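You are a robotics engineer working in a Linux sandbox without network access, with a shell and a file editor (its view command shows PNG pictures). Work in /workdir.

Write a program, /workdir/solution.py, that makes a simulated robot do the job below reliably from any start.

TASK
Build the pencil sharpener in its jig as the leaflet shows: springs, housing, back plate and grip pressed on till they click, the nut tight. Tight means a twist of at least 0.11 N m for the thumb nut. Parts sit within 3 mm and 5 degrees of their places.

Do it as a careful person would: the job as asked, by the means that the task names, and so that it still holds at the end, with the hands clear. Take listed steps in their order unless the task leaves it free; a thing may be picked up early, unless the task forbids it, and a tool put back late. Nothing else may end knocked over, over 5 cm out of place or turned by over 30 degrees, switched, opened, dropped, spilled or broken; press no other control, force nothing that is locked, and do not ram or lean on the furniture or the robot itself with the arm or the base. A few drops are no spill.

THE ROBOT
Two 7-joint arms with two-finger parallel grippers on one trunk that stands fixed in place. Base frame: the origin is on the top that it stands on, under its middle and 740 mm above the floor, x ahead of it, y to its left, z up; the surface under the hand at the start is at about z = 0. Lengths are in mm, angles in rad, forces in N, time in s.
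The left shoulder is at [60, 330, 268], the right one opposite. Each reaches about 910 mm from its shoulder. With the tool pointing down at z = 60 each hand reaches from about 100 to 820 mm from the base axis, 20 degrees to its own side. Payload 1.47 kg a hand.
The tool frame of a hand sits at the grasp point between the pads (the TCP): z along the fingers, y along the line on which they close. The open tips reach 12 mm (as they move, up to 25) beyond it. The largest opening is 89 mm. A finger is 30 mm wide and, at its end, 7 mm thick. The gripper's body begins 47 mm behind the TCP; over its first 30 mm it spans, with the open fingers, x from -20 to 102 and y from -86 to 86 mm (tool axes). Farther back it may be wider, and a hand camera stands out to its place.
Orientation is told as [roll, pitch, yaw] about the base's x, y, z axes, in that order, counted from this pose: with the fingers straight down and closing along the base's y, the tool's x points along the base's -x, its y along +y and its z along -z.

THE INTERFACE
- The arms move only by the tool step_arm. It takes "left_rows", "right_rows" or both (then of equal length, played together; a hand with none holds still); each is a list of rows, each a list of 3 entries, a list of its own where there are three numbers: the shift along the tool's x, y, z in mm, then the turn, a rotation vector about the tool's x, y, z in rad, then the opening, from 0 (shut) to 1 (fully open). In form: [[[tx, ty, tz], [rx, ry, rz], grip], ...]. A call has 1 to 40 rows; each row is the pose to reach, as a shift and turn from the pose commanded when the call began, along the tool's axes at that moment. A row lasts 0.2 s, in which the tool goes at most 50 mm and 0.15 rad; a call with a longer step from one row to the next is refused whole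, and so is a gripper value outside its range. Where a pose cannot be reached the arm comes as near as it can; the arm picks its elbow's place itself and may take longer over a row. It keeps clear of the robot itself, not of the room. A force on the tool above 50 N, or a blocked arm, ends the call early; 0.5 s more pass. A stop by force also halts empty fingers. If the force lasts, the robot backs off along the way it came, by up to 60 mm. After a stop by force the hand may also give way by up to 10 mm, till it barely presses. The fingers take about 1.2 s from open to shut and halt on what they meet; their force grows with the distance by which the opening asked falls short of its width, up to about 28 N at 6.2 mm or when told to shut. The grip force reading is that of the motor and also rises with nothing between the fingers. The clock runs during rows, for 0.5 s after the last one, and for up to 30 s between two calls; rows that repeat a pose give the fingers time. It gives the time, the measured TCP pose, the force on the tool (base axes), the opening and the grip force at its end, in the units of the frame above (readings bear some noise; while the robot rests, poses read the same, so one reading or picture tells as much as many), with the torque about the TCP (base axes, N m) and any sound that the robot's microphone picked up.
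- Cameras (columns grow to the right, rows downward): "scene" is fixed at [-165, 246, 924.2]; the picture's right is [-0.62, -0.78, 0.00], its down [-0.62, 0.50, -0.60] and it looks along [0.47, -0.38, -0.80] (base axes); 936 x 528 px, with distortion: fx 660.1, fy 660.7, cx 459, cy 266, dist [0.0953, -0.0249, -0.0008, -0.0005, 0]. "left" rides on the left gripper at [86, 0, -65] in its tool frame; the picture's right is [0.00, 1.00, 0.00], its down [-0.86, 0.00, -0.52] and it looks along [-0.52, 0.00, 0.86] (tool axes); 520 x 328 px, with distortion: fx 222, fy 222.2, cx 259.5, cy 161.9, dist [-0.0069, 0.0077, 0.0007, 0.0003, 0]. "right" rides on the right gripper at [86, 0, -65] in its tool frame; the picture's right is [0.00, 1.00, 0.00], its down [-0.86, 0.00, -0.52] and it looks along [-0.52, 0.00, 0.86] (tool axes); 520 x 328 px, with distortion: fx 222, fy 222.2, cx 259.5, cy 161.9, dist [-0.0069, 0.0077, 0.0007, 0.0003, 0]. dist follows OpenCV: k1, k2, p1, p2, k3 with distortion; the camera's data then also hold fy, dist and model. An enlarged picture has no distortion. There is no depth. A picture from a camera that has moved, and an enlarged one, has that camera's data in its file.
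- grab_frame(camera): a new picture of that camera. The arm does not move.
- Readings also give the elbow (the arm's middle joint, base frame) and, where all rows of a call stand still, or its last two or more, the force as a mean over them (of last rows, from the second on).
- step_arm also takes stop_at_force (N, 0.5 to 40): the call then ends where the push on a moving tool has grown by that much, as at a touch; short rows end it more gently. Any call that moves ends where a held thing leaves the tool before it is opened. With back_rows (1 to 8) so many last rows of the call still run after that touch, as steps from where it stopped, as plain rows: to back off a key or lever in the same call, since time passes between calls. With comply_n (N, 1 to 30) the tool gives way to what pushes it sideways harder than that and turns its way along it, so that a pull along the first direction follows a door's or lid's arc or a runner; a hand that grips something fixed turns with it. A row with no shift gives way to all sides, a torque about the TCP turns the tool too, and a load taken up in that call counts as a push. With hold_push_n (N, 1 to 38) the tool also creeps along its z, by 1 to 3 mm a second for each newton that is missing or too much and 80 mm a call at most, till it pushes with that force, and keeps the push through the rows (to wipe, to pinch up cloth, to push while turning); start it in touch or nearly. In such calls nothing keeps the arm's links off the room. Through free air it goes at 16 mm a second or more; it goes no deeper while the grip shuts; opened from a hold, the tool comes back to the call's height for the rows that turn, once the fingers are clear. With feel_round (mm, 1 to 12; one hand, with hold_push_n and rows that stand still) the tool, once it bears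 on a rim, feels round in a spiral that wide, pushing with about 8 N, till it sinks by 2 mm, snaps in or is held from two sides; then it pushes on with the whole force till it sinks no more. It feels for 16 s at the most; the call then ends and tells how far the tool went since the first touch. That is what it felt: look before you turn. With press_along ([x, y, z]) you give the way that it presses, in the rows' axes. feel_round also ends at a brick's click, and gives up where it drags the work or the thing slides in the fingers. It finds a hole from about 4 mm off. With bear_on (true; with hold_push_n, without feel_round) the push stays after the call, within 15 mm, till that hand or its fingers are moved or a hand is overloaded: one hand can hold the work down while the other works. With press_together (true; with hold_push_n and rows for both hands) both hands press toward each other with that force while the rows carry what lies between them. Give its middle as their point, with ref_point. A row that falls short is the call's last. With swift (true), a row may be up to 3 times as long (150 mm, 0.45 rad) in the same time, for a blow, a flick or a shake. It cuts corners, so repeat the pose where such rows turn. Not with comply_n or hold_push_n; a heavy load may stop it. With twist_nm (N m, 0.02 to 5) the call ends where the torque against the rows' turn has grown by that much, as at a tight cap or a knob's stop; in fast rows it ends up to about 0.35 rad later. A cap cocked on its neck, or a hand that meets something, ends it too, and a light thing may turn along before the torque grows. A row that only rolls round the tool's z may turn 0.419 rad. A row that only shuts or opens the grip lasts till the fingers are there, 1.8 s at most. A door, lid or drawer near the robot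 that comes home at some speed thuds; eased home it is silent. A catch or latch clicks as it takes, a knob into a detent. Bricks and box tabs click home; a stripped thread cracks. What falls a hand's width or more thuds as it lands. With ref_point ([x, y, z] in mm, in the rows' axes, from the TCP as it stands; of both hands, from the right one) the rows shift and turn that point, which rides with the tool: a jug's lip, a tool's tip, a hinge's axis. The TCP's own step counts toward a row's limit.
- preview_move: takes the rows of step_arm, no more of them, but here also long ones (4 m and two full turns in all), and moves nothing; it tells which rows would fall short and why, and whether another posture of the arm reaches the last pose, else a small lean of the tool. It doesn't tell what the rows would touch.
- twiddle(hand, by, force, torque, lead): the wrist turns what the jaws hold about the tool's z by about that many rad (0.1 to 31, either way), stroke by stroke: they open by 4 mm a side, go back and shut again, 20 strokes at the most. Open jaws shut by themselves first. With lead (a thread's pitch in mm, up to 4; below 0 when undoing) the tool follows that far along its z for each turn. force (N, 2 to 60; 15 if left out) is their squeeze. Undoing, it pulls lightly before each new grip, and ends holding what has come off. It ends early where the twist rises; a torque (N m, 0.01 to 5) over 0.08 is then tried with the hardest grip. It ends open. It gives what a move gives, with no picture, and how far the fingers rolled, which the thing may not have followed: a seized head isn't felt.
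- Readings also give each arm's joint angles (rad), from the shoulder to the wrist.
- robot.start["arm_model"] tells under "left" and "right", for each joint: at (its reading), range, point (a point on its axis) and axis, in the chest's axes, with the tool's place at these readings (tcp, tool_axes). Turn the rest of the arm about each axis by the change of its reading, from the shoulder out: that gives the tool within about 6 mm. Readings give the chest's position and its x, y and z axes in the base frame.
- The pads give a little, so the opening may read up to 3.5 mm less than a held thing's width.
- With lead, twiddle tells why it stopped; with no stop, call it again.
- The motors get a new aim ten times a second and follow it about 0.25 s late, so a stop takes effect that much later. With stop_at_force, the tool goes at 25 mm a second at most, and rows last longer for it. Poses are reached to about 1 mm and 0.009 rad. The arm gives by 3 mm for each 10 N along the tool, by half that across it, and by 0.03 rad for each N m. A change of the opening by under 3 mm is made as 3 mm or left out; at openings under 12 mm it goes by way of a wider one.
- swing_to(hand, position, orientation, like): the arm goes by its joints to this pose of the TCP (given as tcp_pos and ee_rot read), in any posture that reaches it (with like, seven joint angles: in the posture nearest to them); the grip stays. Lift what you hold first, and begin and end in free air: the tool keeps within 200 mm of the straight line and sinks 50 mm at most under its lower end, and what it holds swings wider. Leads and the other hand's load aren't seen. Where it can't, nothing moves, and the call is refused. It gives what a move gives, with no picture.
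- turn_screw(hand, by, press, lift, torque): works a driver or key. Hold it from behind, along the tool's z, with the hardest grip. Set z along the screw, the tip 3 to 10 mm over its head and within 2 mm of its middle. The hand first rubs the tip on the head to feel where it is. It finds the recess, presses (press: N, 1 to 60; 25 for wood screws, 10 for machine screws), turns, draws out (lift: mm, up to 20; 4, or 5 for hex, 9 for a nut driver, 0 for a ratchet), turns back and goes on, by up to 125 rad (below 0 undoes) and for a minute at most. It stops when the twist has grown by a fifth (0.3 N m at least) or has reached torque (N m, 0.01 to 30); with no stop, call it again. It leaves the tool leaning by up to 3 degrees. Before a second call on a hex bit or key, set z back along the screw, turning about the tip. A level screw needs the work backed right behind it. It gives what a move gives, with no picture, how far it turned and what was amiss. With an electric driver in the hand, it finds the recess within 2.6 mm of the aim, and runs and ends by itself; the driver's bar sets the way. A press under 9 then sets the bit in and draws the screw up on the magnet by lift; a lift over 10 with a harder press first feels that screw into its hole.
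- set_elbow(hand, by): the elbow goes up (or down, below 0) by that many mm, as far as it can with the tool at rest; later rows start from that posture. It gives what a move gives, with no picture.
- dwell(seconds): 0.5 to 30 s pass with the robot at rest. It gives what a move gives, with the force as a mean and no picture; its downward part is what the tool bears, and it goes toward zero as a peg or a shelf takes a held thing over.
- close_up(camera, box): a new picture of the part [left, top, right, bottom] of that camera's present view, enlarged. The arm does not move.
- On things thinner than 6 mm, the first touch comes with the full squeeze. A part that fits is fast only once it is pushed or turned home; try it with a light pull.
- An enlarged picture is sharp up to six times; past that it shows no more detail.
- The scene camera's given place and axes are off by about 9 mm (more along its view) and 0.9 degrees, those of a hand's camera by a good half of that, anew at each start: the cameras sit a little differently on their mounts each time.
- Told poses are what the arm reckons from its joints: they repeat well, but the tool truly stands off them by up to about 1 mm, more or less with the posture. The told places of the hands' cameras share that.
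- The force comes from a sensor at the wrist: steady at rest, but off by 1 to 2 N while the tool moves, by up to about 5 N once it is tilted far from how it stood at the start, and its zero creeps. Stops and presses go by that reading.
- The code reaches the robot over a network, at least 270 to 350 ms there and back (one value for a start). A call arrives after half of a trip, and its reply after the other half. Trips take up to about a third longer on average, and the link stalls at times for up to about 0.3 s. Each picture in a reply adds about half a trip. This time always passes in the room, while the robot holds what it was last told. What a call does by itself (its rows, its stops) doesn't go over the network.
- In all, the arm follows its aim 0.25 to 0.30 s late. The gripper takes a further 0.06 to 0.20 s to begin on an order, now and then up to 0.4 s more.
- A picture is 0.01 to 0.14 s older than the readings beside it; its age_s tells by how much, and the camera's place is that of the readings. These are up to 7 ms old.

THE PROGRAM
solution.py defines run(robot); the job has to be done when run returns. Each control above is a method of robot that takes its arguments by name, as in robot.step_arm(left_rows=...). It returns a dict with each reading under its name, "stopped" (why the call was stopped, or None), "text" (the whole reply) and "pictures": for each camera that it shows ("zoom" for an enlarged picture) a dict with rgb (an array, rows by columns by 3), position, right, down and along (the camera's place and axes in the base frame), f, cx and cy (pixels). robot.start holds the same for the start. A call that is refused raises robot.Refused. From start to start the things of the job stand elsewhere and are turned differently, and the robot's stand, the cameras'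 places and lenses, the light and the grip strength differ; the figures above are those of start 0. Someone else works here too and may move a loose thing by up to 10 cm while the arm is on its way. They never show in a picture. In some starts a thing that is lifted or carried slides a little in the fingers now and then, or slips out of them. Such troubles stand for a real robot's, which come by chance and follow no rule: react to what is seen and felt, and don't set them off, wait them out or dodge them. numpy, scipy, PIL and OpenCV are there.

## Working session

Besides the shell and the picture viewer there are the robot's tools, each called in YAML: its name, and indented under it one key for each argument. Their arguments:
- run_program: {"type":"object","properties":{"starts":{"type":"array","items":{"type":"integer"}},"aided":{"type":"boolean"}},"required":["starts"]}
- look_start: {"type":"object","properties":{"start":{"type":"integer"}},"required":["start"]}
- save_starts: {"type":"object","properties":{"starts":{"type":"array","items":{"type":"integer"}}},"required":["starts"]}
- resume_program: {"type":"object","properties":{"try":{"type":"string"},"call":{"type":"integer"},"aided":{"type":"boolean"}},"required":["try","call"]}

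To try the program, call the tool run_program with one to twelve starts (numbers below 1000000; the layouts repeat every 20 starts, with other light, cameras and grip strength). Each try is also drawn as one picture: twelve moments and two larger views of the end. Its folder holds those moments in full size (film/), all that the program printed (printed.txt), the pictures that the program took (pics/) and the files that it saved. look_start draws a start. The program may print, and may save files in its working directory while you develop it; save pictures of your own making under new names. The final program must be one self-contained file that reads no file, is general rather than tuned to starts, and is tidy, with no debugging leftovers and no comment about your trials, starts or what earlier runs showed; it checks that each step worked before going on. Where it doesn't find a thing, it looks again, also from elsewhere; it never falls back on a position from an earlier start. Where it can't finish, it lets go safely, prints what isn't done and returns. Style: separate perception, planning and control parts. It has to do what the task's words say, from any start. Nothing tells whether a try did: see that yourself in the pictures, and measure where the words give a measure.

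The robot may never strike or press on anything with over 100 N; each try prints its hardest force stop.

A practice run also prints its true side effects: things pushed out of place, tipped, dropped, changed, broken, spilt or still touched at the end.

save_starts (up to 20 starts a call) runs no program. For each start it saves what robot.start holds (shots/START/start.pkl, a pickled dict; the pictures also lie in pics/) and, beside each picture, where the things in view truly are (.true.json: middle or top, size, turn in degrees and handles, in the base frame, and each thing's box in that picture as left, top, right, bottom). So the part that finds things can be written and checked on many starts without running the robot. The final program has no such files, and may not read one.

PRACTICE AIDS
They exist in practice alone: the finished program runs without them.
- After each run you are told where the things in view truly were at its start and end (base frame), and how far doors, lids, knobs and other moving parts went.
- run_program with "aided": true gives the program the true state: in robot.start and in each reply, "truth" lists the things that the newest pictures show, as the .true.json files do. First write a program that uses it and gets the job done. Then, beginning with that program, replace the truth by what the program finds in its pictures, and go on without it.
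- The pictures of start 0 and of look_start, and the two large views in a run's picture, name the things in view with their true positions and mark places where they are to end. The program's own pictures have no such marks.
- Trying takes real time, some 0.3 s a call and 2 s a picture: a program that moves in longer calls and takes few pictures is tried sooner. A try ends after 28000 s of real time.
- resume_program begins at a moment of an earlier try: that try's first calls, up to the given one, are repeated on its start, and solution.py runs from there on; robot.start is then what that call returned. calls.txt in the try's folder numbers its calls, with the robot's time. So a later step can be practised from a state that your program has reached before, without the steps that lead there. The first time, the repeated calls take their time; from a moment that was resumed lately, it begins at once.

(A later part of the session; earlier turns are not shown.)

```bash
cd /workdir; cat src/20_view.py src/30_fit.py src/35_search.py
```

```text
# =============================================================================
# Perception
# =============================================================================

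class View:
    """An undistorted picture by a hand's camera (x right, y down, z along the view), and how the hand stood."""

    def __init__(self, picture, hand, mount, opening):
        self.rgb = picture["rgb"]
        self.focal = picture["f"]
        self.centre = np.array([picture["cx"], picture["cy"]])
        self.size = np.array(self.rgb.shape[1::-1])
        self.hand, self.opening, self.fingers = hand, opening, (fingers_shape(opening), hand)
        self.pose = hand @ mount
        self._slopes = {}

    @cached_property
    def channels(self):
        """Brightness and two colour differences."""
        r, g, b = cv2.split(self.rgb.astype(np.float32))
        return cv2.merge([(r + g + b) / 3, r - g, (r + g) / 2 - b])

    def free_of(self, bodies=()):
        """One in the picture; zero at its border and where the fingers or these bodies are."""
        mask = np.zeros(self.size[::-1], np.float32)
        mask[1:-1, 1:-1] = 1
        for shape, pose in (self.fingers, *bodies):
            for prism in shape.prisms:
                pixels = self.project(apply(pose, prism.corners)).clip(-9999, 9999).astype(np.int32)
                cv2.fillConvexPoly(mask, cv2.convexHull(pixels), 0)
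        return cv2.erode(mask, np.ones((7, 7)))

    @cached_property
    def clear(self):
        return self.free_of()

    def sample(self, picture, points):
        """A picture's values where these points show; zero outside it."""
        if not len(points):
            return np.zeros((0, *picture.shape[2:]))
        pixels = self.project(points).astype(np.float32)
        rows = pixels.reshape(len(pixels), -1, 2)
        values = cv2.remap(picture, rows[..., 0], rows[..., 1], cv2.INTER_LINEAR)
        return values.reshape(*pixels.shape[:-1], *picture.shape[2:])

    def tints(self, points, bodies):
        """Brightness, red over green and yellow over blue, as logarithms, at those of the points that can be seen."""
        points = points[(self.sample(self.clear, points) > 0.99) & ~hidden(points, self.pose[:3, 3], bodies)]
        r, g, b = np.log(self.sample(self.rgb, points) + 6.0).T
        return np.c_[(r + g + b) / 3, r - g, (r + g) / 2 - b]

    def project(self, points):
        local = (points - self.pose[:3, 3]) @ self.pose[:3, :3]
        return self.centre + self.focal * local[..., :2] / np.maximum(local[..., 2:], 1.0)

    def rays(self, pixels):
        pixels = (np.asarray(pixels, float) - self.centre) / self.focal
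        return np.concatenate([pixels, np.ones_like(pixels[..., :1])], -1) @ self.pose[:3, :3].T

    def onto_plane(self, pixels, z):
        rays = self.rays(pixels)
        return self.pose[:3, 3] + rays * (z - self.pose[2, 3]) / np.minimum(rays[..., 2:], -1e-3)

    def contains(self, pixels, margin=3):
        return ((pixels > margin) & (pixels < self.size - 1 - margin)).all(-1)

    def slopes(self, blur):
        """The channels' gradients by column and by row, and the brightness."""
        if blur not in self._slopes:
            picture = cv2.GaussianBlur(self.channels, (0, 0), blur)
            self._slopes[blur] = [cv2.Scharr(picture, -1, dx, 1 - dx, scale=blur / 32) for dx in (1, 0)]
            self._slopes[blur].append(picture[..., 0] + 25.0)
        return self._slopes[blur]

    def edge_strength(self, pixels, normals, offsets, blur):
        """At places along each normal: the slope across the edge, and its contrast if it runs the expected way."""
        tangents = normals[:, ::-1] * [-1, 1]
        across = along = level = 0.0
        for slide in (-1.5 * blur, 0.0, 1.5 * blur):
            at = ((pixels + slide * tangents)[:, None] + offsets[:, None] * normals[:, None]).astype(np.float32)
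            gx, gy, light = (cv2.remap(g, at[..., 0], at[..., 1], cv2.INTER_LINEAR, borderMode=cv2.BORDER_REPLICATE)
                             for g in self.slopes(blur))
            across = across + gx * normals[:, None, :1] + gy * normals[:, None, 1:]
            along = along + gx * tangents[:, None, :1] + gy * tangents[:, None, 1:]
            level = level + light
        size = np.linalg.norm(across, axis=2)
        return size, np.maximum(0.0, size - 0.8 * np.linalg.norm(along, axis=2)) / level


def hidden(points, eye, bodies, own=False):
    """Which points the bodies, as (shape, pose), hide from the eye; the points may be their own."""
    result = np.zeros(len(points), bool)
    for shape, pose in bodies:
        back = inverse(pose)
        local, local_eye = apply(back, points), apply(back, eye)
        behind = np.flatnonzero(~result & shape.bounds.blocks(local, local_eye))
        for prism in shape.prisms:
            if len(behind) and not (own and prism.clear):
                hit = prism.blocks(local[behind], local_eye)
                result[behind[hit]], behind = True, behind[~hit]
    return result


def contour(shape, pose, eye):
    """The shape's edge points as seen from the eye: places, tangents, outward directions and which of them exist."""
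    points, tangents, outward, radius, _ = shape.edges
    standing = (radius > 0) & (np.abs(tangents[:, 2]) > 0.99)
    points, tangents, outward = apply(pose, points), tangents @ pose[:3, :3].T, outward @ pose[:3, :3].T
    sight = unit(points - eye)
    side = unit(np.cross(tangents, sight))
    facing = (side * outward).sum(1)
    side[facing < -1e-6] *= -1
    on_corner = np.abs(outward).sum(1) > 1e-6
    exists = ~(standing & on_corner & (np.abs(facing) < 0.7))
    outward = np.where(standing[:, None], side, outward)
    on_silhouette = standing | ((outward * sight).sum(1) > -0.35)
    side = np.where(on_silhouette[:, None], side, unit(outward + 0.5 * pose[:3, 2]))
    return points + radius[:, None] * side, tangents, outward, exists


class EdgeTrace:
    """The visible edge points of a shape in one view, with the picture's edges along their normals."""

    def __init__(self, view, shape, pose, others, reach, blur=1.0):
        eye = view.pose[:3, 3]
        points, tangents, outward, exists = contour(shape, pose, eye)
        pixels = view.project(points)
        index = np.flatnonzero(exists & view.contains(pixels))
        index = index[~hidden(points[index] + 0.25 * outward[index], eye, [(shape, pose)], own=True)]
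        free = points[index] + 0.25 * outward[index] + 0.8 * unit(eye - points[index])
        index = index[~hidden(free, eye, [view.fingers, *others])]
        self.view, self.index = view, index
        self.points, self.pixels = points[index], pixels[index]
        run = view.project(self.points + 0.01 * tangents[index]) - self.pixels
        self.normals = unit(run)[:, ::-1] * [1, -1]
        self.scale = view.focal / np.linalg.norm(pose[:3, 3] - eye)
        self.weights = shape.edges[4][index] * np.minimum(1.0, np.linalg.norm(run, axis=1) / 0.01 / self.scale + 0.1)
        steps = int(np.ceil(max(4.0, reach * self.scale) / (0.6 * blur)))
        self.offsets = np.arange(-steps, steps + 1) * 0.6 * blur
        if len(index):
            size, strength = view.edge_strength(self.pixels, self.normals, self.offsets, blur)
            self._find_peaks(size, strength)

    def _find_peaks(self, size, strength):
        before, here, after = size[:, :-2], size[:, 1:-1], size[:, 2:]
        peak = (here > before) & (here >= after)
        quality = strength[:, 1:-1] ** 2
        quality = np.where(peak, quality / (quality + 0.025 ** 2), 0.0)
        bend = np.minimum(before - 2 * here + after, -1e-9)
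        place = self.offsets[1:-1] + np.clip(0.5 * (before - after) / bend, -1, 1) * (self.offsets[1] - self.offsets[0])
        best = np.argsort(-quality, axis=1)[:, :max(4, len(self.offsets) // 8)]
        self.peaks, self.quality = np.take_along_axis(place, best, 1), np.take_along_axis(quality, best, 1)

    def displacement(self, points):
        return ((self.view.project(points) - self.pixels) * self.normals).sum(-1)

    def match(self, shift, width):
        """For edge points shifted along their normals: how far off the picture's edge is, and how sure that is."""
        miss = self.peaks - shift[:, None]
        share = self.quality * np.exp(-0.5 * (miss / width) ** 2)
        total = share.sum(1)
        return (share * miss).sum(1) / (total + 1e-9), total / (total + 0.25), share.max(1)


@dataclass
class Fit:
    """A pose found in pictures, and the share of its edges that the pictures bear out."""
    pose: np.ndarray
    score: float


def best_of(fits):
    return max(fits, key=lambda fit: fit.score, default=Fit(flat(), 0.0))


def sensitivities(trace, pivot):
    """How far each edge point moves across its edge, in pixels, for small shifts and turns about the pivot."""
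    arms = trace.points - pivot[:3, 3]
    moves = [np.broadcast_to(axis, arms.shape) for axis in pivot[:3, :3].T]
    moves += [np.cross(axis, arms) for axis in pivot[:3, :3].T]
    return np.stack([trace.displacement(trace.points + 1e-4 * move) / 1e-4 for move in moves], 1)


def traces_of(views, shape, pose, others, width):
    traces = []
    for view in views:
        scale = view.focal / np.linalg.norm(pose[:3, 3] - view.pose[:3, 3])
        trace = EdgeTrace(view, shape, pose, others, 2.5 * width, 1.0 if width * scale < 5 else 2.0)
        if len(trace.index):
            traces.append(trace)
    return traces


def settle(traces, jacobians, width, spread, offset):
    """The step in the unknowns that lays the edge points on the pictures' edges, given their prior spread."""
    step = np.zeros(len(spread))
    for _ in range(8):
        matrix, pull = np.diag(spread ** -2.0), -(offset + step) / spread ** 2
        for trace, jacobian in zip(traces, jacobians):
            pixels = max(0.8, width * trace.scale)
            miss, sure, _ = trace.match(jacobian @ step, pixels)
            weight = sure * trace.weights / (3 * pixels ** 2)
            matrix += jacobian.T @ (jacobian * weight[:, None])
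            pull += jacobian.T @ (weight * miss)
        step += np.linalg.solve(matrix, pull)
    return step


def rate(views, shape, pose, others=(), width=0.25):
    traces = traces_of(views, shape, pose, others, width)
    if not traces:
        return Fit(pose, 0.0)
    found = np.concatenate([t.match(np.zeros(len(t.index)), max(1.0, width * t.scale))[2] for t in traces])
    weights = np.concatenate([t.weights for t in traces])
    return Fit(pose, float(found @ weights / (weights.sum() + 3)))


def likeliest(views, shape, poses, others, count):
    """The poses, of many rough ones, that the views bear out best."""
    return sorted(poses, key=lambda pose: -rate(views, shape, pose, others, 1.5).score)[:count]


def refine(views, shape, pose, spread, others=(), widths=(1.5, 0.8, 0.4, 0.2, 0.2), pivot=None, width=0.25):
    """Fits a shape's pose; spread is the uncertainty of the given pose along and about the pivot's axes."""
    pivot = pose if pivot is None else pivot
    spread, rest = np.array(spread, float), inverse(pivot) @ pose
    offset = np.zeros(6)
    for stage in widths:
        frame = pivot @ from_vector(offset)
        traces = traces_of(views, shape, frame @ rest, others, stage)
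        step = settle(traces, [sensitivities(trace, frame) for trace in traces], stage, spread, offset)
        offset = to_vector(from_vector(offset) @ from_vector(step))
    return rate(views, shape, pivot @ from_vector(offset) @ rest, others, width)


# Bounds on brightness, red over green and yellow over blue, as logarithms of the ratios to the table.
TINTS = {"teal": ((-3, -3, -3), (0.2, -0.1, 0.0)), "red": ((-3, 0.25, 0.0), (0.3, 3, 3)),
         "brass": ((-1, 0.04, 0.3), (1, 0.4, 1.2)), "wood": ((-0.5, 0.05, 0.15), (0.5, 0.25, 0.5)),
         "cream": ((-0.1, -0.02, 0.06), (1, 0.15, 0.3)), "black": ((-3, -0.2, -0.2), (-0.25, 0.2, 0.2))}


class EdgeMap:
    """The edges in some views as they would lie on a level plane, at 1 mm a pixel; directions are kept as doubled angles."""

    def __init__(self, views, low, high, z, known=()):
        self.low = np.floor(low)
        size = (np.ceil(high) - self.low).astype(int)
        self.edges, seen = np.zeros((*size[::-1], 2), np.float32), np.zeros(size[::-1], np.float32)
        for view in views:
            outline = view.onto_plane(view.size * [(0, 0), (1, 0), (1, 1), (0, 1)], z)[:, :2] - self.low
            first, last = outline.min(0).clip(0, size).astype(int), outline.max(0).clip(0, size).astype(int)
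            if (last - first > 8).all():
                edges, weight = self._flattened(view, view.free_of(known), self.low + first, last - first, z)
                window = np.s_[first[1]:last[1], first[0]:last[0]]
                self.edges[window] += edges * weight[..., None]
                seen[window] += weight
        self.edges /= np.maximum(seen, 0.05)[..., None]

    @staticmethod
    def _flattened(view, mask, corner, size, z):
        x, y = np.meshgrid(corner[0] + np.arange(size[0]), corner[1] + np.arange(size[1]))
        points = np.dstack([x, y, np.full(x.shape, z)])
        pixels = view.project(points).astype(np.float32)
        height = view.pose[2, 3] - z
        weight = (height / np.linalg.norm(points - view.pose[:3, 3], axis=2)) ** 2
        weight *= (weight > 0.2) * cv2.remap(mask, pixels[..., 0], pixels[..., 1], cv2.INTER_NEAREST)
        picture = cv2.GaussianBlur(view.channels, (0, 0), max(0.5, 0.4 * view.focal / height))
        picture = cv2.remap(picture, pixels[..., 0], pixels[..., 1], cv2.INTER_LINEAR, borderMode=cv2.BORDER_REPLICATE)
        picture = cv2.GaussianBlur(picture, (0, 0), 0.7)
        gx, gy = (cv2.Scharr(picture, -1, dx, 1 - dx, scale=1 / 32) for dx in (1, 0))
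        doubled = np.dstack([(gx * gx - gy * gy).sum(2), (2 * gx * gy).sum(2)])
        floor = (0.025 * (picture[..., :1] + 25.0)) ** 2
        return doubled / (np.linalg.norm(doubled, axis=2, keepdims=True) + floor), weight.astype(np.float32)

    def matches(self, points, tangents, weights, period, count):
        """The best places and yaws, as (score, x, y, yaw), for a flat figure that repeats after that period."""
        middle = (points.min(0) + points.max(0)) / 2
        radius = np.linalg.norm(points - middle, axis=1).max()
        cell = int(np.clip(round(radius / 16), 1, 4))
        rows, columns = np.array(self.edges.shape[:2]) // cell
        edges = self.edges[:rows * cell, :columns * cell].reshape(rows, cell, columns, cell, 2).mean((1, 3))
        half = int(radius / cell) + 2
        edges = cv2.copyMakeBorder(edges, half, half, half, half, cv2.BORDER_CONSTANT)
        direction, found = 2 * np.arctan2(tangents[:, 0], -tangents[:, 1]), []
        for yaw in np.arange(0, period, 2 * cell / radius) if period else [0.0]:
            turn = flat(yaw=yaw)[:2, :2]
            column, row = np.round((points - middle) @ turn.T / cell).astype(int).T + half
            figure = np.zeros((2 * half + 1, 2 * half + 1, 2), np.float32)
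            np.add.at(figure, (row, column), np.c_[np.cos(direction + 2 * yaw), np.sin(direction + 2 * yaw)] * weights[:, None])
            scores = cv2.matchTemplate(edges, figure, cv2.TM_CCORR) / weights.sum()
            for _ in range(count if not period else 3):
                _, score, _, place = cv2.minMaxLoc(scores)
                cv2.circle(scores, place, max(6, half // 2), -1.0, -1)
                centre = self.low + (np.array(place) + 0.5) * cell - 0.5
                found.append((score, centre, yaw, centre - turn @ middle))
        best = []
        for score, centre, yaw, origin in sorted(found, key=lambda match: -match[0]):
            if all(np.linalg.norm(centre - c) > radius / 2 or abs(wrap(yaw - a, period or 1)) > 0.6 for _, c, a, _ in best):
                best.append((score, centre, yaw, origin))
                if len(best) == count:
                    break
        return [(score, *origin, yaw) for score, _, yaw, origin in best]


def main_face(shape):
    """The height at which the shape has the most level edges, and those edges."""
    points, tangents, _, radius, weights = shape.edges
    heights = np.where(np.abs(tangents[:, 2]) < 0.01, points[:, 2] + radius, np.inf)
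    levels = np.unique(heights[np.isfinite(heights)].round())[::-1]
    z = max(levels, key=lambda level: weights[np.abs(heights - level) < 1.6].sum())
    near = np.abs(heights - z) < 1.6
    return float(np.mean(heights[near])), points[near, :2], tangents[near, :2], weights[near]


def best_views(views, shape, pose, count):
    """The views that show most of a thing, and largest."""
    points = apply(pose, shape.edges[0][::7])

    def worth(view):
        pixels = view.project(points)
        column, row = pixels[view.contains(pixels)].astype(int).T
        return (view.clear[row, column].sum() / len(points)) ** 2 * view.focal / np.linalg.norm(pose[:3, 3] - view.pose[:3, 3])

    worths = np.array([worth(view) for view in views])
    return [views[i] for i in np.argsort(-worths)[:count] if worths[i] > 0.05]


def share_in_view(views, shape, pose, others):
    points = apply(pose, shape.edges[0][::5] + (0, 0, 0.5))
    seen = [(view.sample(view.clear, points) > 0.5) & ~hidden(points, view.pose[:3, 3], others)
            for view in best_views(views, shape, pose, 3)]
    return float(np.any(seen, 0).mean()) if seen else 0.0


def colour_match(views, shape, pose, others):
    """The share of its upper side that shows the right tint beside the grey table, for the worst of a shape's colours.

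    On a thing that lies on its side, a mere coat of paint doesn't count.
    """
    matches, bodies, lying = {}, [(shape, pose), *others], 0.7 < tilt_of(pose) < 2.4
    rings = [at_height(circle(*pose[:2, 3], shape.radius + gap), 1.0) for gap in (8, 40, 80)]
    for view in views:
        table = next((tints for tints in (view.tints(ring, bodies) for ring in rings) if len(tints) > 3), None)
        for prism in shape.prisms:
            if prism.colour in TINTS and table is not None and prism.high - prism.low > lying:
                points = apply(pose, prism.upper_side(pose[2, :3], shape.spacing)) + (0, 0, 0.5)
                tints = view.tints(points, bodies) - np.median(table, 0)
                low, high = TINTS[prism.colour]
                matches.setdefault(prism.colour, []).extend(((tints > low) & (tints < high)).all(1))
    return min([float(np.mean(found)) for found in matches.values() if len(found) > 5], default=1.0)


def examine(views, shape, pose, turns, others, slack=0.0):
    """Fits a thing that may be at about this pose, with slack also higher or aslant; the score is for edges and colours."""
    views, slant = best_views(views, shape, pose, 3), 1e-4 + 0.05 * slack
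    spread = (4, 4, 0.05 + slack, slant, slant, 1e-4 if turns == ROUND and tilt_of(pose) < 0.1 else 0.06)
    fit = refine(views, shape, pose, spread, others, (2.5, 1.5, 0.8, 0.6)[slack > 0:], flat(*apply(pose, shape.middle)), 0.6)
    return replace(fit, score=fit.score * min(1.0, 0.3 + 1.4 * colour_match(views, shape, fit.pose, others)))


def search(views, shape, turns, low, high, others):
    """The best fit for a thing that stands in full view on the table, within a rectangle and apart from the others."""
    face, points, tangents, weights = main_face(shape)
    edges = EdgeMap(views, low, high, TABLE_HEIGHT + face, others)
    matches = edges.matches(points, tangents, weights, 0.0 if turns == ROUND else 2 * np.pi / turns, 6)
    fits = [examine(views, shape, flat(x, y, TABLE_HEIGHT, yaw), turns, others)
            for score, x, y, yaw in matches if score > 0.6 * matches[0][0]]
    best = best_of(fit for fit in fits if share_in_view(views, shape, fit.pose, others) > 0.8)
    if turns == 1 and best.score > 0.2:
        best = best_of([best, *(examine(views, shape, pose, turns, others) for pose in look_alikes(shape, best.pose, turns))])
    return best


def look_alikes(shape, pose, turns):
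    """The other poses in which a thing shows much the same outline: turned by quarters, and a round or fallen one end for end."""
    body = shape.prisms[0]
    middle, quarters = flat(*(body.corner_min + body.corner_max) / 2), range(1 if turns == ROUND else 4)
    ends = {shape.height} if turns == ROUND else {shape.height, body.low + body.high} if tilt_of(pose) > 0.6 else ()
    flips = [flat()] + [flat(z=end) @ leaning(np.pi) for end in ends]
    return [pose @ middle @ flip @ flat(yaw=quarter * np.pi / 2) @ inverse(middle) for flip in flips for quarter in quarters][1:]


def find_heading(views, shape, pose, spread, others):
    """The best fit for a thing that stands at this pose, but may be turned any way."""
    guesses = likeliest(views, shape, [pose @ flat(yaw=yaw) for yaw in np.arange(0, 2 * np.pi, 0.1)], others, 4)
    return best_of(refine(views, shape, guess, spread, others) for guess in guesses)


def rough_shifts(views, pose):
    """The shifts of the jig (x, y) and of the camera on its mount (x, y, z) that explain where each view shows the jig's plate."""
    face, points, tangents, weights = main_face(JIG.shape)
    place, turn = pose[:2, 3], pose[:2, :2].T
    rows, misses = [np.eye(5) / 5], [np.zeros(5)]
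    for view in views:
        edges = EdgeMap([view], place - 150, place + 150, pose[2, 3] + face)
        seen = np.array(edges.matches(points @ turn, tangents @ turn, weights, 0.0, 1)[0][1:3])
        sight = pose[:3, 3] - view.pose[:3, 3]
        if np.linalg.norm(seen - place) < 60:
            rows.append(np.c_[turn.T, np.c_[-np.eye(2), sight[:2] / sight[2]] @ view.pose[:3, :3]])
            misses.append(seen - place)
    return np.linalg.lstsq(np.vstack(rows), np.concatenate(misses), rcond=None)[0]


def calibrate(views, shape, pose, others, mount):
    """Fits the camera's mount, together with the pose of the jig, which it has seen with the hand at several headings."""
    spread = np.array([10, 10, 0.05, 0.002, 0.002, 0.1, 7, 7, 7, 0.01, 0.01, 0.01])
    offset = np.zeros(12)
    offset[[0, 1, 6, 7, 8]] = rough_shifts(views, pose)
    for width in (4, 3, 2, 1.2, 0.7, 0.4, 0.25, 0.2, 0.2, None):
        frame = pose @ from_vector(offset[:6])
        for view in views:
            view.pose = view.hand @ mount @ from_vector(offset[6:])
        if width:
            traces = traces_of(views, shape, frame, others, width)
            jacobians = [np.c_[sensitivities(t, frame), -sensitivities(t, t.view.pose)] for t in traces]
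            offset += settle(traces, jacobians, width, spread, offset)
    return rate(views, shape, frame, others), mount @ from_vector(offset[6:])


def find_leaflet(view, jig):
    """The leaflet is the bright board beyond the jig."""
    light = cv2.morphologyEx(view.channels[..., 0], cv2.MORPH_CLOSE, np.ones((9, 9)))
    picture = cv2.merge([np.log(cv2.GaussianBlur(light, (0, 0), 1.5) + 10), view.clear])
    points, _, outward = (column[::3] for column in LEAFLET.shape.edges[:3])
    places = at_height(grid((120, -300), (460, 300), 8), 0)
    best = Fit(jig, 0.0)
    for yaw in np.arange(-0.7, 0.71, 0.03):
        inner, outer = (view.sample(picture, apply(jig, places[:, None] + apply(flat(yaw=yaw), points + reach * outward)))
                        for reach in (-8, 8))
        seen = inner[..., 1] * outer[..., 1]
        scores = ((inner[..., 0] - outer[..., 0]).clip(-0.2, 0.2) * seen).sum(1) / (0.2 * seen.sum(1) + 4)
        best = best_of([best, Fit(jig @ flat(*places[scores.argmax()], yaw), float(scores.max()))])
    return replace(best, pose=refine([view], LEAFLET.shape, best.pose, (5, 5, 0.1, 1e-4, 1e-4, 0.02), widths=(4, 2.5)).pose)
```

```bash
cd /workdir; cat src/36_fallen.py src/38_world.py
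```

```text
class StrayEdges:
    """The edges in a view's mask that no known body explains: for eight directions, how far each pixel is from the nearest one."""

    def __init__(self, view, mask, known):
        gx, gy, light = view.slopes(1.0)
        doubled = (gx * gx - gy * gy).sum(2) + 2j * (gx * gy).sum(2)
        edges = (np.abs(doubled) > (0.025 * light) ** 2) & (mask > 0)
        traces = [EdgeTrace(view, shape, pose, known, 0) for shape, pose in known]
        pixels = np.vstack([trace.pixels for trace in traces]).round().astype(int)
        normals = np.vstack([trace.normals for trace in traces]) @ (1, 1j)
        self.view, self.gaps = view, np.zeros((8, *edges.shape), np.float32)
        for gaps, turn in zip(self.gaps, np.exp(-0.25j * np.pi * np.arange(8))):
            explained = np.zeros(edges.shape, np.uint8)
            explained[tuple(pixels[np.abs(np.angle(normals ** 2 * turn)) < 1.4].T[::-1])] = 1
            stray = edges & (np.abs(np.angle(doubled * turn)) < 0.6) & (cv2.dilate(explained, np.ones((9, 9))) == 0)
            gaps[:] = cv2.distanceTransform(np.uint8(~stray), cv2.DIST_L2, 3)
        self.pixels = np.argwhere(self.gaps.min(0) == 0)[:, ::-1]

    def match(self, edges, poses, width):
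        """For each pose: the weight of the edge points that fall near stray edges, and of those that are in view."""
        points, tangents, _, radius, weights = (column.astype(np.float32) for column in edges)
        near = self.view.contains(self.view.project(apply_all(poses, points.mean(0))), -40)
        local = (inverse(self.view.pose) @ poses[near]).astype(np.float32).transpose(0, 2, 1)
        places = points @ local[:, :3, :3] + local[:, 3:, :3]
        normals = unit(np.cross(tangents @ local[:, :3, :3], places))
        places += radius[:, None] * normals
        scale = self.view.focal / np.maximum(places[..., 2:], 1.0)
        column, row = (self.view.centre + scale * places[..., :2]).clip(0, self.view.size - 1).round().astype(int).T
        direction = np.round(np.arctan2(normals[..., 1], normals[..., 0]) * 8 / np.pi).astype(int).T % 8
        seen, sums = self.view.clear[row, column], np.zeros((2, len(poses)))
        sums[:, near] = weights @ (seen * np.exp(-self.gaps[direction, row, column] / (width * scale.T[0]))), weights @ seen
        return sums

    def covered(self, shape, pose):
        """How many of the stray edges' pixels a thing at this pose accounts for."""
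        return np.count_nonzero(self.view.free_of([(shape, pose)])[tuple(self.pixels.T[::-1])] == 0)

    def scatter(self, part, levels, random, count):
        """Random poses in which a part rests at one of these levels, aslant if above the table, and touches a stray edge."""
        level, rests = random.choice(levels, count), part.shape.rests
        stances = rests[(random.normal((0, 0, 0.5), 1, (count, 3)) @ rests[:, 2, :3].T).argmax(1)]
        poses = (from_vector(np.outer(level > 3, (0, 0, 0, 1, 1, 0)) * random.normal(0, 0.25, (count, 6)))
                 @ from_vector(np.outer(random.uniform(-np.pi, np.pi, count), (0, 0, 0, 0, 0, 1))) @ stances)
        poses[:, 2, 3] += level
        touching = apply_all(poses, random.choice(part.shape.edges[0], count))
        poses[:, :3, 3] += self.view.onto_plane(random.choice(self.pixels, count), touching[:, 2:]) - touching
        return poses


def fallen_guesses(strays, part, levels):
    """Rough poses for a part that may lie in any way: many random ones climb towards the stray edges, and the best are kept."""
    shape, random, free = part.shape, np.random.default_rng(0), float(max(levels) > 3)
    usable = np.flatnonzero((shape.edges[3] < 1) | ~shape.edges[2].any(1))
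    edges = [column[usable[np.linspace(0, len(usable) - 1, 90).astype(int)]] for column in shape.edges]
    size, total = np.ptp(shape.corners, axis=0).max(), sum(len(stray.pixels) for stray in strays)

    def scores(poses, width):
        near, seen = np.sum([stray.match(edges, poses, width) for stray in strays], 0)
        return near / np.maximum(seen, (1 + free) * edges[4].sum())

    widths = np.geomspace(1 + size / 25, 0.6, 16)
    seeds = [stray.scatter(part, levels, random, 1 + 10000 * len(stray.pixels) // total) for stray in strays * 6]
    poses = np.vstack(seeds)[np.argsort(-np.concatenate([scores(batch, widths[0]) for batch in seeds]))[:400]]
    for width in widths:
        tries = np.repeat(poses, 16, 0)
        steps = from_vector(random.normal(0, width, (len(tries), 6)) * (1, 1, free, 2 * free / size, 2 * free / size, 2 / size))
        steps[::16] = np.eye(4)
        centres = apply_all(tries, shape.middle)
        steps[:, :3, 3] += centres - apply_all(steps[:, :3, :3] @ np.eye(3, 4), centres)
        tries = steps @ tries
        tries[:, 2, 3] -= (tries[:, 2, :3] @ shape.corners.T + tries[:, 2, 3:]).min(1).clip(None, 0)
        rating = scores(tries, width).reshape(-1, 16)
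        poses = tries[16 * np.arange(len(poses)) + rating.argmax(1)][np.argsort(-rating.max(1))]
    guesses = []
    for pose in poses:
        if all(np.abs(apply(pose - other, [(0, 0, 0), (0, 0, size)])).max() > size / 3 for other in guesses):
            guesses.append(pose)
    return guesses[:10]


def examine_fallen(views, part, known, slack, pose):
    """Fits a fallen part.  With more slack a fit is freer to match anything, and counts a little less; so does one upside down."""
    fit = examine(views, part.shape, pose, part.turns, known, slack)
    share = share_in_view(views, part.shape, fit.pose, known) * (part.shape.heights(fit.pose).min() > -1.5)
    return replace(fit, score=fit.score * min(1.0, 1.6 * share) * (1 - 0.04 * slack - 0.03 * (tilt_of(fit.pose) > 2.6)))


def rolls(shape, pose):
    """The poses to which a thing that lies on the table can roll about its axis and stay there."""
    now, *others = np.arctan2(*np.vstack([pose[2, :3], shape.rests[1:, 2, :3]]).T[1::-1])
    return [shape.on_table(pose @ flat(yaw=now - other)) for other in np.unique(np.round(others, 1))]


def search_fallen(strays, part, levels, known):
    """Fits for a part that may lie in any way at one of these levels over the table, among the known bodies."""
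    fitted = partial(examine_fallen, [stray.view for stray in strays], part, known, 2.0 if max(levels) > 3 else 0.3)
    strays = [stray for stray in strays if len(stray.pixels)]
    fits = [*map(fitted, fallen_guesses(strays, part, levels) if strays else [])]
    fits += map(fitted, look_alikes(part.shape, best_of(fits).pose, part.turns))
    if part is SPINDLE and max(levels) <= 3 and tilt_of(best_of(fits).pose) > 0.6:
        fits += map(fitted, rolls(part.shape, best_of(fits).pose))
    return fits


def most_telling(fits, strays, shape):
    """The best fit's score, with the pose of that good fit at the same place which also accounts for most stray edges."""
    best, middle = best_of(fits), flat(*shape.middle)
    rivals = [fit for fit in fits if fit.score >= 0.6 * best.score and distance(fit.pose @ middle, best.pose @ middle) < 12]
    return replace(max(rivals, key=lambda fit: fit.score * (1 + sum(stray.covered(shape, fit.pose) for stray in strays))), score=best.score)


def right_way_up(views, pose):
    """The housing's pose, turned over if the lettering on its sides stands on its head: few letters are tall, and none hang low."""
    heights, vote = np.arange(18, 34.1, 0.25), 0.0
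    x, z = np.meshgrid(np.arange(-70, 14, 0.3), heights)
    for view, y in product(views, BODY[2:]):
        points = apply(pose, np.dstack([x, np.full(x.shape, y), z]))
        sight = view.pose[:3, 3] - points.mean((0, 1))
        sharpness = np.sign(y) * (sight @ pose[:3, 1]) * view.focal / (sight @ sight)
        seen = view.sample(view.clear, points).min(0) > 0.99
        if sharpness > 0.5 and seen.mean() > 0.6:
            rows = np.log(view.sample(view.rgb, points)[:, seen, 0] + 6.0).mean(1)
            ink = np.linspace(rows[:6].mean(), rows[-6:].mean(), len(rows)) - rows
            ink = (ink - 0.15 * ink.max()).clip(0) + 1e-9
            vote += sharpness ** 2 * ink @ (heights - np.average(heights, weights=ink)) ** 3
    return pose if vote >= 0 else pose @ from_vector([0, 0, HOUSING.shape.height, np.pi, 0, 0])
class World:
    """Where the things stand, which parts are still on their pegs, and which are in the jig."""

    AREA = np.array([(-280, -580), (220, 520)])
    ROOM_ENDS = (350, 540)
    SEEN, SEATED = 0.3, 0.4

    def __init__(self, bases):
        self.stand = [(TRUNK, flat())] + [(ARM_BASE, flat(*base)) for base in bases]
        self.poses, self.last_seen, self.pegged, self.fitted = {}, {}, list(PEGS), []
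        self.table, self.touched, self.crank_sags = np.zeros((0, 2)), set(), True

    @property
    def frame(self):
        """The jig's frame, or a place ahead of the robot as long as the jig isn't found."""
        return self.poses.get(JIG, flat(280))

    @property
    def top(self):
        """The height of what is built so far."""
        return max(self.poses[part][2, 3] + part.shape.height for part in [JIG, *self.fitted])

    def holds(self, skeleton):
        """Whether an arm keeps well off the walls beyond the table, or at least no nearer to them than its shoulder."""
        points = apply(inverse(self.frame), skeleton)[:, :2]
        return bool((points < np.maximum(self.ROOM_ENDS, points[0] + 20)).all())

    def bodies(self, *without):
        return [(thing.shape, pose) for thing, pose in self.poses.items() if thing not in without]

    def around(self, pose, *without):
        """The bodies that may hide something at this place."""
        return [(shape, at) for shape, at in self.stand + self.bodies(LEAFLET, *without) if distance(at, pose) < shape.radius + 140]

    def members(self, thing):
        """The thing itself and what sits fast on it."""
        riders = {BLOCK: self.pegged, JIG: [part for part in self.fitted if part not in TURNING]}
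        return [thing] + riders.get(thing, [])

    def shape(self, thing):
        """A thing's shape with all that sits fast on it."""
        if thing is BLOCK:
            return joined([(BLOCK.shape, flat())] + [(part.shape, PEGS[part]) for part in self.pegged])
        if thing is JIG and self.fitted:
            return joined([(part.shape, inverse(self.frame) @ self.poses[part]) for part in self.members(JIG)])
        return thing.shape

    def holder(self, part):
        return BLOCK if part in self.pegged else part

    def loose(self):
        """The things that stand on the table by themselves, the largest first."""
        things = [BLOCK] + [part for part in STEPS if part not in self.pegged + self.fitted]
        return sorted(things, key=lambda thing: -len(thing.shape.tops) * thing.shape.spacing ** 2)

    def put(self, thing, pose):
        """Notes where a thing is; what is on the block or in the jig goes with it."""
        if thing is BLOCK:
            self.poses.update({part: pose @ PEGS[part] for part in self.pegged})
        if thing is JIG:
            self.poses.update({part: pose @ inverse(self.frame) @ self.poses[part] for part in self.fitted})
        self.poses[thing] = self.last_seen[thing] = pose
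        if abs(pose[2, 3]) < 3:
            self.table = np.r_[self.table, apply(pose, thing.shape.corners[::3])[:, :2]]

    def forget(self, thing):
        for member in self.members(thing):
            self.poses.pop(member, None)

    def lift(self, part):
        """Notes that a part is in a hand."""
        self.forget(part)
        self.pegged = [other for other in self.pegged if other is not part]

    def foreseen(self, part):
        """The world as it will be when this part's turn has come."""
        later = copy(self)
        later.fitted = STEPS[:STEPS.index(part)]
        later.poses = {**self.poses, **{other: self.frame @ other.seat for other in later.fitted}}
        return later

    def cells(self):
        """Points all over the part of the table where things may stand."""
        return apply(self.frame, at_height(grid(*self.AREA, 25), 0))

    def open_table(self, view):
        """The mask of the pixels that show the part of the table where things may be."""
        points = apply(inverse(self.frame), view.onto_plane(np.indices(view.size).T, 0))[..., :2]
        inside = ((points > self.AREA[0]) & (points < self.AREA[1])).all(-1)
        return inside * view.free_of(self.stand + self.bodies(JIG, BLOCK, *STEPS))

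    def seek(self, thing, views):
        """The best fit for a thing that stands somewhere on the table."""
        cells = self.cells()[:, :2]
        fit = search(views, self.shape(thing), thing.turns, cells.min(0), cells.max(0), self.stand + self.bodies())
        return replace(fit, pose=thing.shape.on_table(fit.pose))

    def seek_fallen(self, part, views, place=None):
        """The best fit for a part that may also lie on its side, or on the things near a place."""
        known = self.bodies(LEAFLET)
        strays = [StrayEdges(view, self.open_table(view), known) for view in views]
        tops = np.vstack([apply(pose, shape.tops) for shape, pose in known])
        tops = [] if place is None else tops[np.linalg.norm(tops[:, :2] - place[:2, 3], axis=1) < 110, 2]
        fits = [fit for levels in ([0], tops) if len(levels) for fit in search_fallen(strays, part, levels, known)]
        return most_telling([self.seek(part, views), *fits], strays, part.shape)

    def shows(self, thing, fit):
        """Whether a fit from near by is good enough to tell that a thing is there.  The clear drawer hardly shows when it lies."""
        return fit.score > (self.SEEN / 2.5 if thing is DRAWER and tilt_of(fit.pose) > 0.3 else self.SEEN)

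    def review(self, views):
        """Forgets the loose things that these views don't show where they were."""
        for thing in self.loose():
            if thing in self.poses:
                shape, pose = self.shape(thing), self.poses[thing]
                others = self.around(pose, *self.members(thing))
                if share_in_view(views, shape, pose, others) > 0.8:
                    fit = examine(views, shape, pose, thing.turns, others)
                    if fit.score < 0.8 * thing.sure or distance(fit.pose, pose) > 6:
                        self.forget(thing)

    def locate(self, thing, views, doubt):
        """Measures a thing's place from near by, given how far off it may be; tells whether it is there.

        The ring gear's heading is easily mistaken from afar.
        """
        shape, pose = self.shape(thing), self.poses[thing]
        spread = (doubt, doubt, 0.1, 1e-4, 1e-4, 1e-4 if thing.turns == ROUND and tilt_of(pose) < 0.1 else 0.03 * doubt)
        widths = (2.5, 1.5, 0.8, 0.4, 0.2, 0.2)[0 if doubt > 2 else 1:]
        others = self.around(pose, *self.members(thing))
        fit = refine(views, shape, pose, spread, others, widths, flat(*pose[:3, 3]))
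        if thing is RING and fit.score < thing.sure:
            turned_round = find_heading(views, shape, fit.pose, (1, 1, 0.1, 1e-4, 1e-4, 0.1), others)
            fit = turned_round if turned_round.score > fit.score + 0.1 else fit
        if fit.score > self.SEEN:
            self.put(thing, fit.pose)
        return self.shows(thing, fit)

    def locate_jig(self, views, extra):
        others = extra + [(part.shape, self.poses[part]) for part in self.fitted if part in TURNING]
        fit = refine(views, self.shape(JIG), self.frame, (0.7, 0.7, 0.3, 1e-4, 1e-4, 0.003), others, (0.8, 0.4, 0.2, 0.2))
        if fit.score > self.SEEN:
            self.put(JIG, upright(fit.pose))

    def locate_fitted(self, part, views, extra):
        """Measures how a part sits in the jig.  The spindle leans in its bush and turns by itself."""
        pose = self.poses[part]
        others = extra + self.around(pose, part)
        if part is SPINDLE:
            fit, *turned = (refine(views, part.shape, pose @ flat(yaw=turn), (0.4, 0.4, 0.05, 0.015, 0.015, 0.1), others,
                                   (1.2, 0.8, 0.4, 0.2, 0.15), pivot=pose @ flat(z=10)) for turn in (0, -0.25, 0.25))
            fit = best_of(turned) if best_of(turned).score > fit.score + 0.02 else fit
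        else:
            spread = (0.5, 0.5, 0.05, 1e-4, 1e-4, 1e-4 if part.turns == ROUND else 0.03)
            fit = refine(views, part.shape, pose, spread, others, (0.8, 0.4, 0.2, 0.2))
        if fit.score > 0.9 * part.sure:
            self.poses[part] = fit.pose
        if part is SPINDLE and ROLLER in self.fitted:
            self.poses[ROLLER] = self.target(ROLLER, SPINDLE, 28)

    def seated(self, part, views):
        """Whether the views show a part in its seat."""
        pose = self.poses[part]
        spread = (1, 1, 0.3, 0.015, 0.03 if part is CRANK else 0.015, 1e-4 if part.turns == ROUND else 0.05)
        fit = refine(views, part.shape, pose, spread, self.around(pose, part))
        if fit.score < self.SEATED or distance(fit.pose, pose) > 2.2:
            return False
        if part not in (CRANK, NUT):
            self.locate_fitted(part, views, [])
        return True

    def locate_spindle(self, views):
        """Finds which way the spindle's arm points; gives the angle from its place."""
        pose = self.poses[SPINDLE]
        fit = find_heading(views, SPINDLE.shape, pose, (0.5, 0.5, 0.3, 0.015, 0.015, 0.1), self.around(pose, SPINDLE))
        self.poses[SPINDLE] = pose @ flat(yaw=yaw_of(fit.pose) - yaw_of(pose))
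        return wrap(yaw_of(fit.pose) - yaw_of(self.frame @ SPINDLE.seat))

    def locate_crank(self, views):
        """Finds which way the crank points, and whether it still sags for want of the nut; gives the angle from its place, or None."""
        seat = self.frame @ CRANK.seat
        shape = joined([(CRANK.shape, flat())] + [(GRIP.shape, inverse(CRANK.seat) @ GRIP.seat)] * (GRIP in self.fitted))
        fit = find_heading(views, shape, seat, (0.5, 0.5, 0.3, 0.005, 0.03, 0.1), self.around(seat, CRANK, GRIP))
        if fit.score < self.SEEN:
            return None
        self.poses[CRANK], self.crank_sags = flat(*fit.pose[:2, 3], seat[2, 3], yaw_of(fit.pose)), tilt_of(fit.pose) > 0.03
        self.poses.update({part: self.poses[CRANK] @ inverse(CRANK.seat) @ part.seat for part in (NUT, GRIP) if part in self.fitted})
        return wrap(yaw_of(fit.pose) - yaw_of(seat))

    def locate_held(self, part, grasp, held, views):
        """A part's pose in the hand's frame, and whether it has slid from how it was held.

        It slides in the plane of the pads, and any way but down takes more proof.
        """
        hand = views[0].hand
        pose, pivot = hand @ held, hand @ flat(-grasp.aside, 0, 6 - finger_reach(grasp.width))
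        others, twist = self.around(pose, part), 1e-4 if part.turns == ROUND else 0.1
        firm = refine(views, part.shape, pose, (1, 1, 0.2, 0.003, 0.01, twist if part is SPINDLE else twist / 5), others, pivot=pivot)

        def slides(shifts, drops, tips):
            return [shifted(pivot @ flat(x) @ leaning(tip) @ inverse(pivot) @ pose, dz=-drop) for x, drop, tip in product(shifts, drops, tips)]

        def credit(fit):
            shift = apply(fit.pose, part.shape.middle) - apply(pose, part.shape.middle)
            below_pads = apply(inverse(hand) @ fit.pose, part.shape.corners)[:, 2].max() < -finger_reach(grasp.width) - 3
            return fit.score - below_pads - 0.06 - np.clip(0.02 * (np.hypot(*shift[:2]) + max(0.0, shift[2])), 0.02, 0.2)

        guesses = slides([0], (0, 5), (0, -0.2, 0.2))
        if firm.score < 0.5:
            guesses += likeliest(views, part.shape, slides((-6, 0, 6), range(0, 36, 5), np.linspace(-0.9, 0.9, 13)), others, 6)
        loose = max((refine(views, part.shape, guess, (3, 1, 3, 0.003, 0.12, twist), others, (2, 1.2, 0.8, 0.4, 0.2, 0.2), pivot)
                     for guess in guesses), key=credit)
        slid = credit(loose) > firm.score
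        fit = loose if slid else firm
        return replace(fit, pose=inverse(hand) @ fit.pose), slid

    def target(self, part, base, height):
        """Where a part has to go, judged by the part that it meets on its way down from that height."""
        seat = self.frame @ part.seat
        met, last = (self.poses[other] @ inverse(other.seat) @ part.seat for other in (base, part.halts[-1][1]))
        turns_with_it = part.turns != ROUND and part.halts[-1][1].turns != ROUND
        return flat(*apply(met, (0, 0, height / 2))[:2], seat[2, 3], yaw_of(last if turns_with_it else seat))
```

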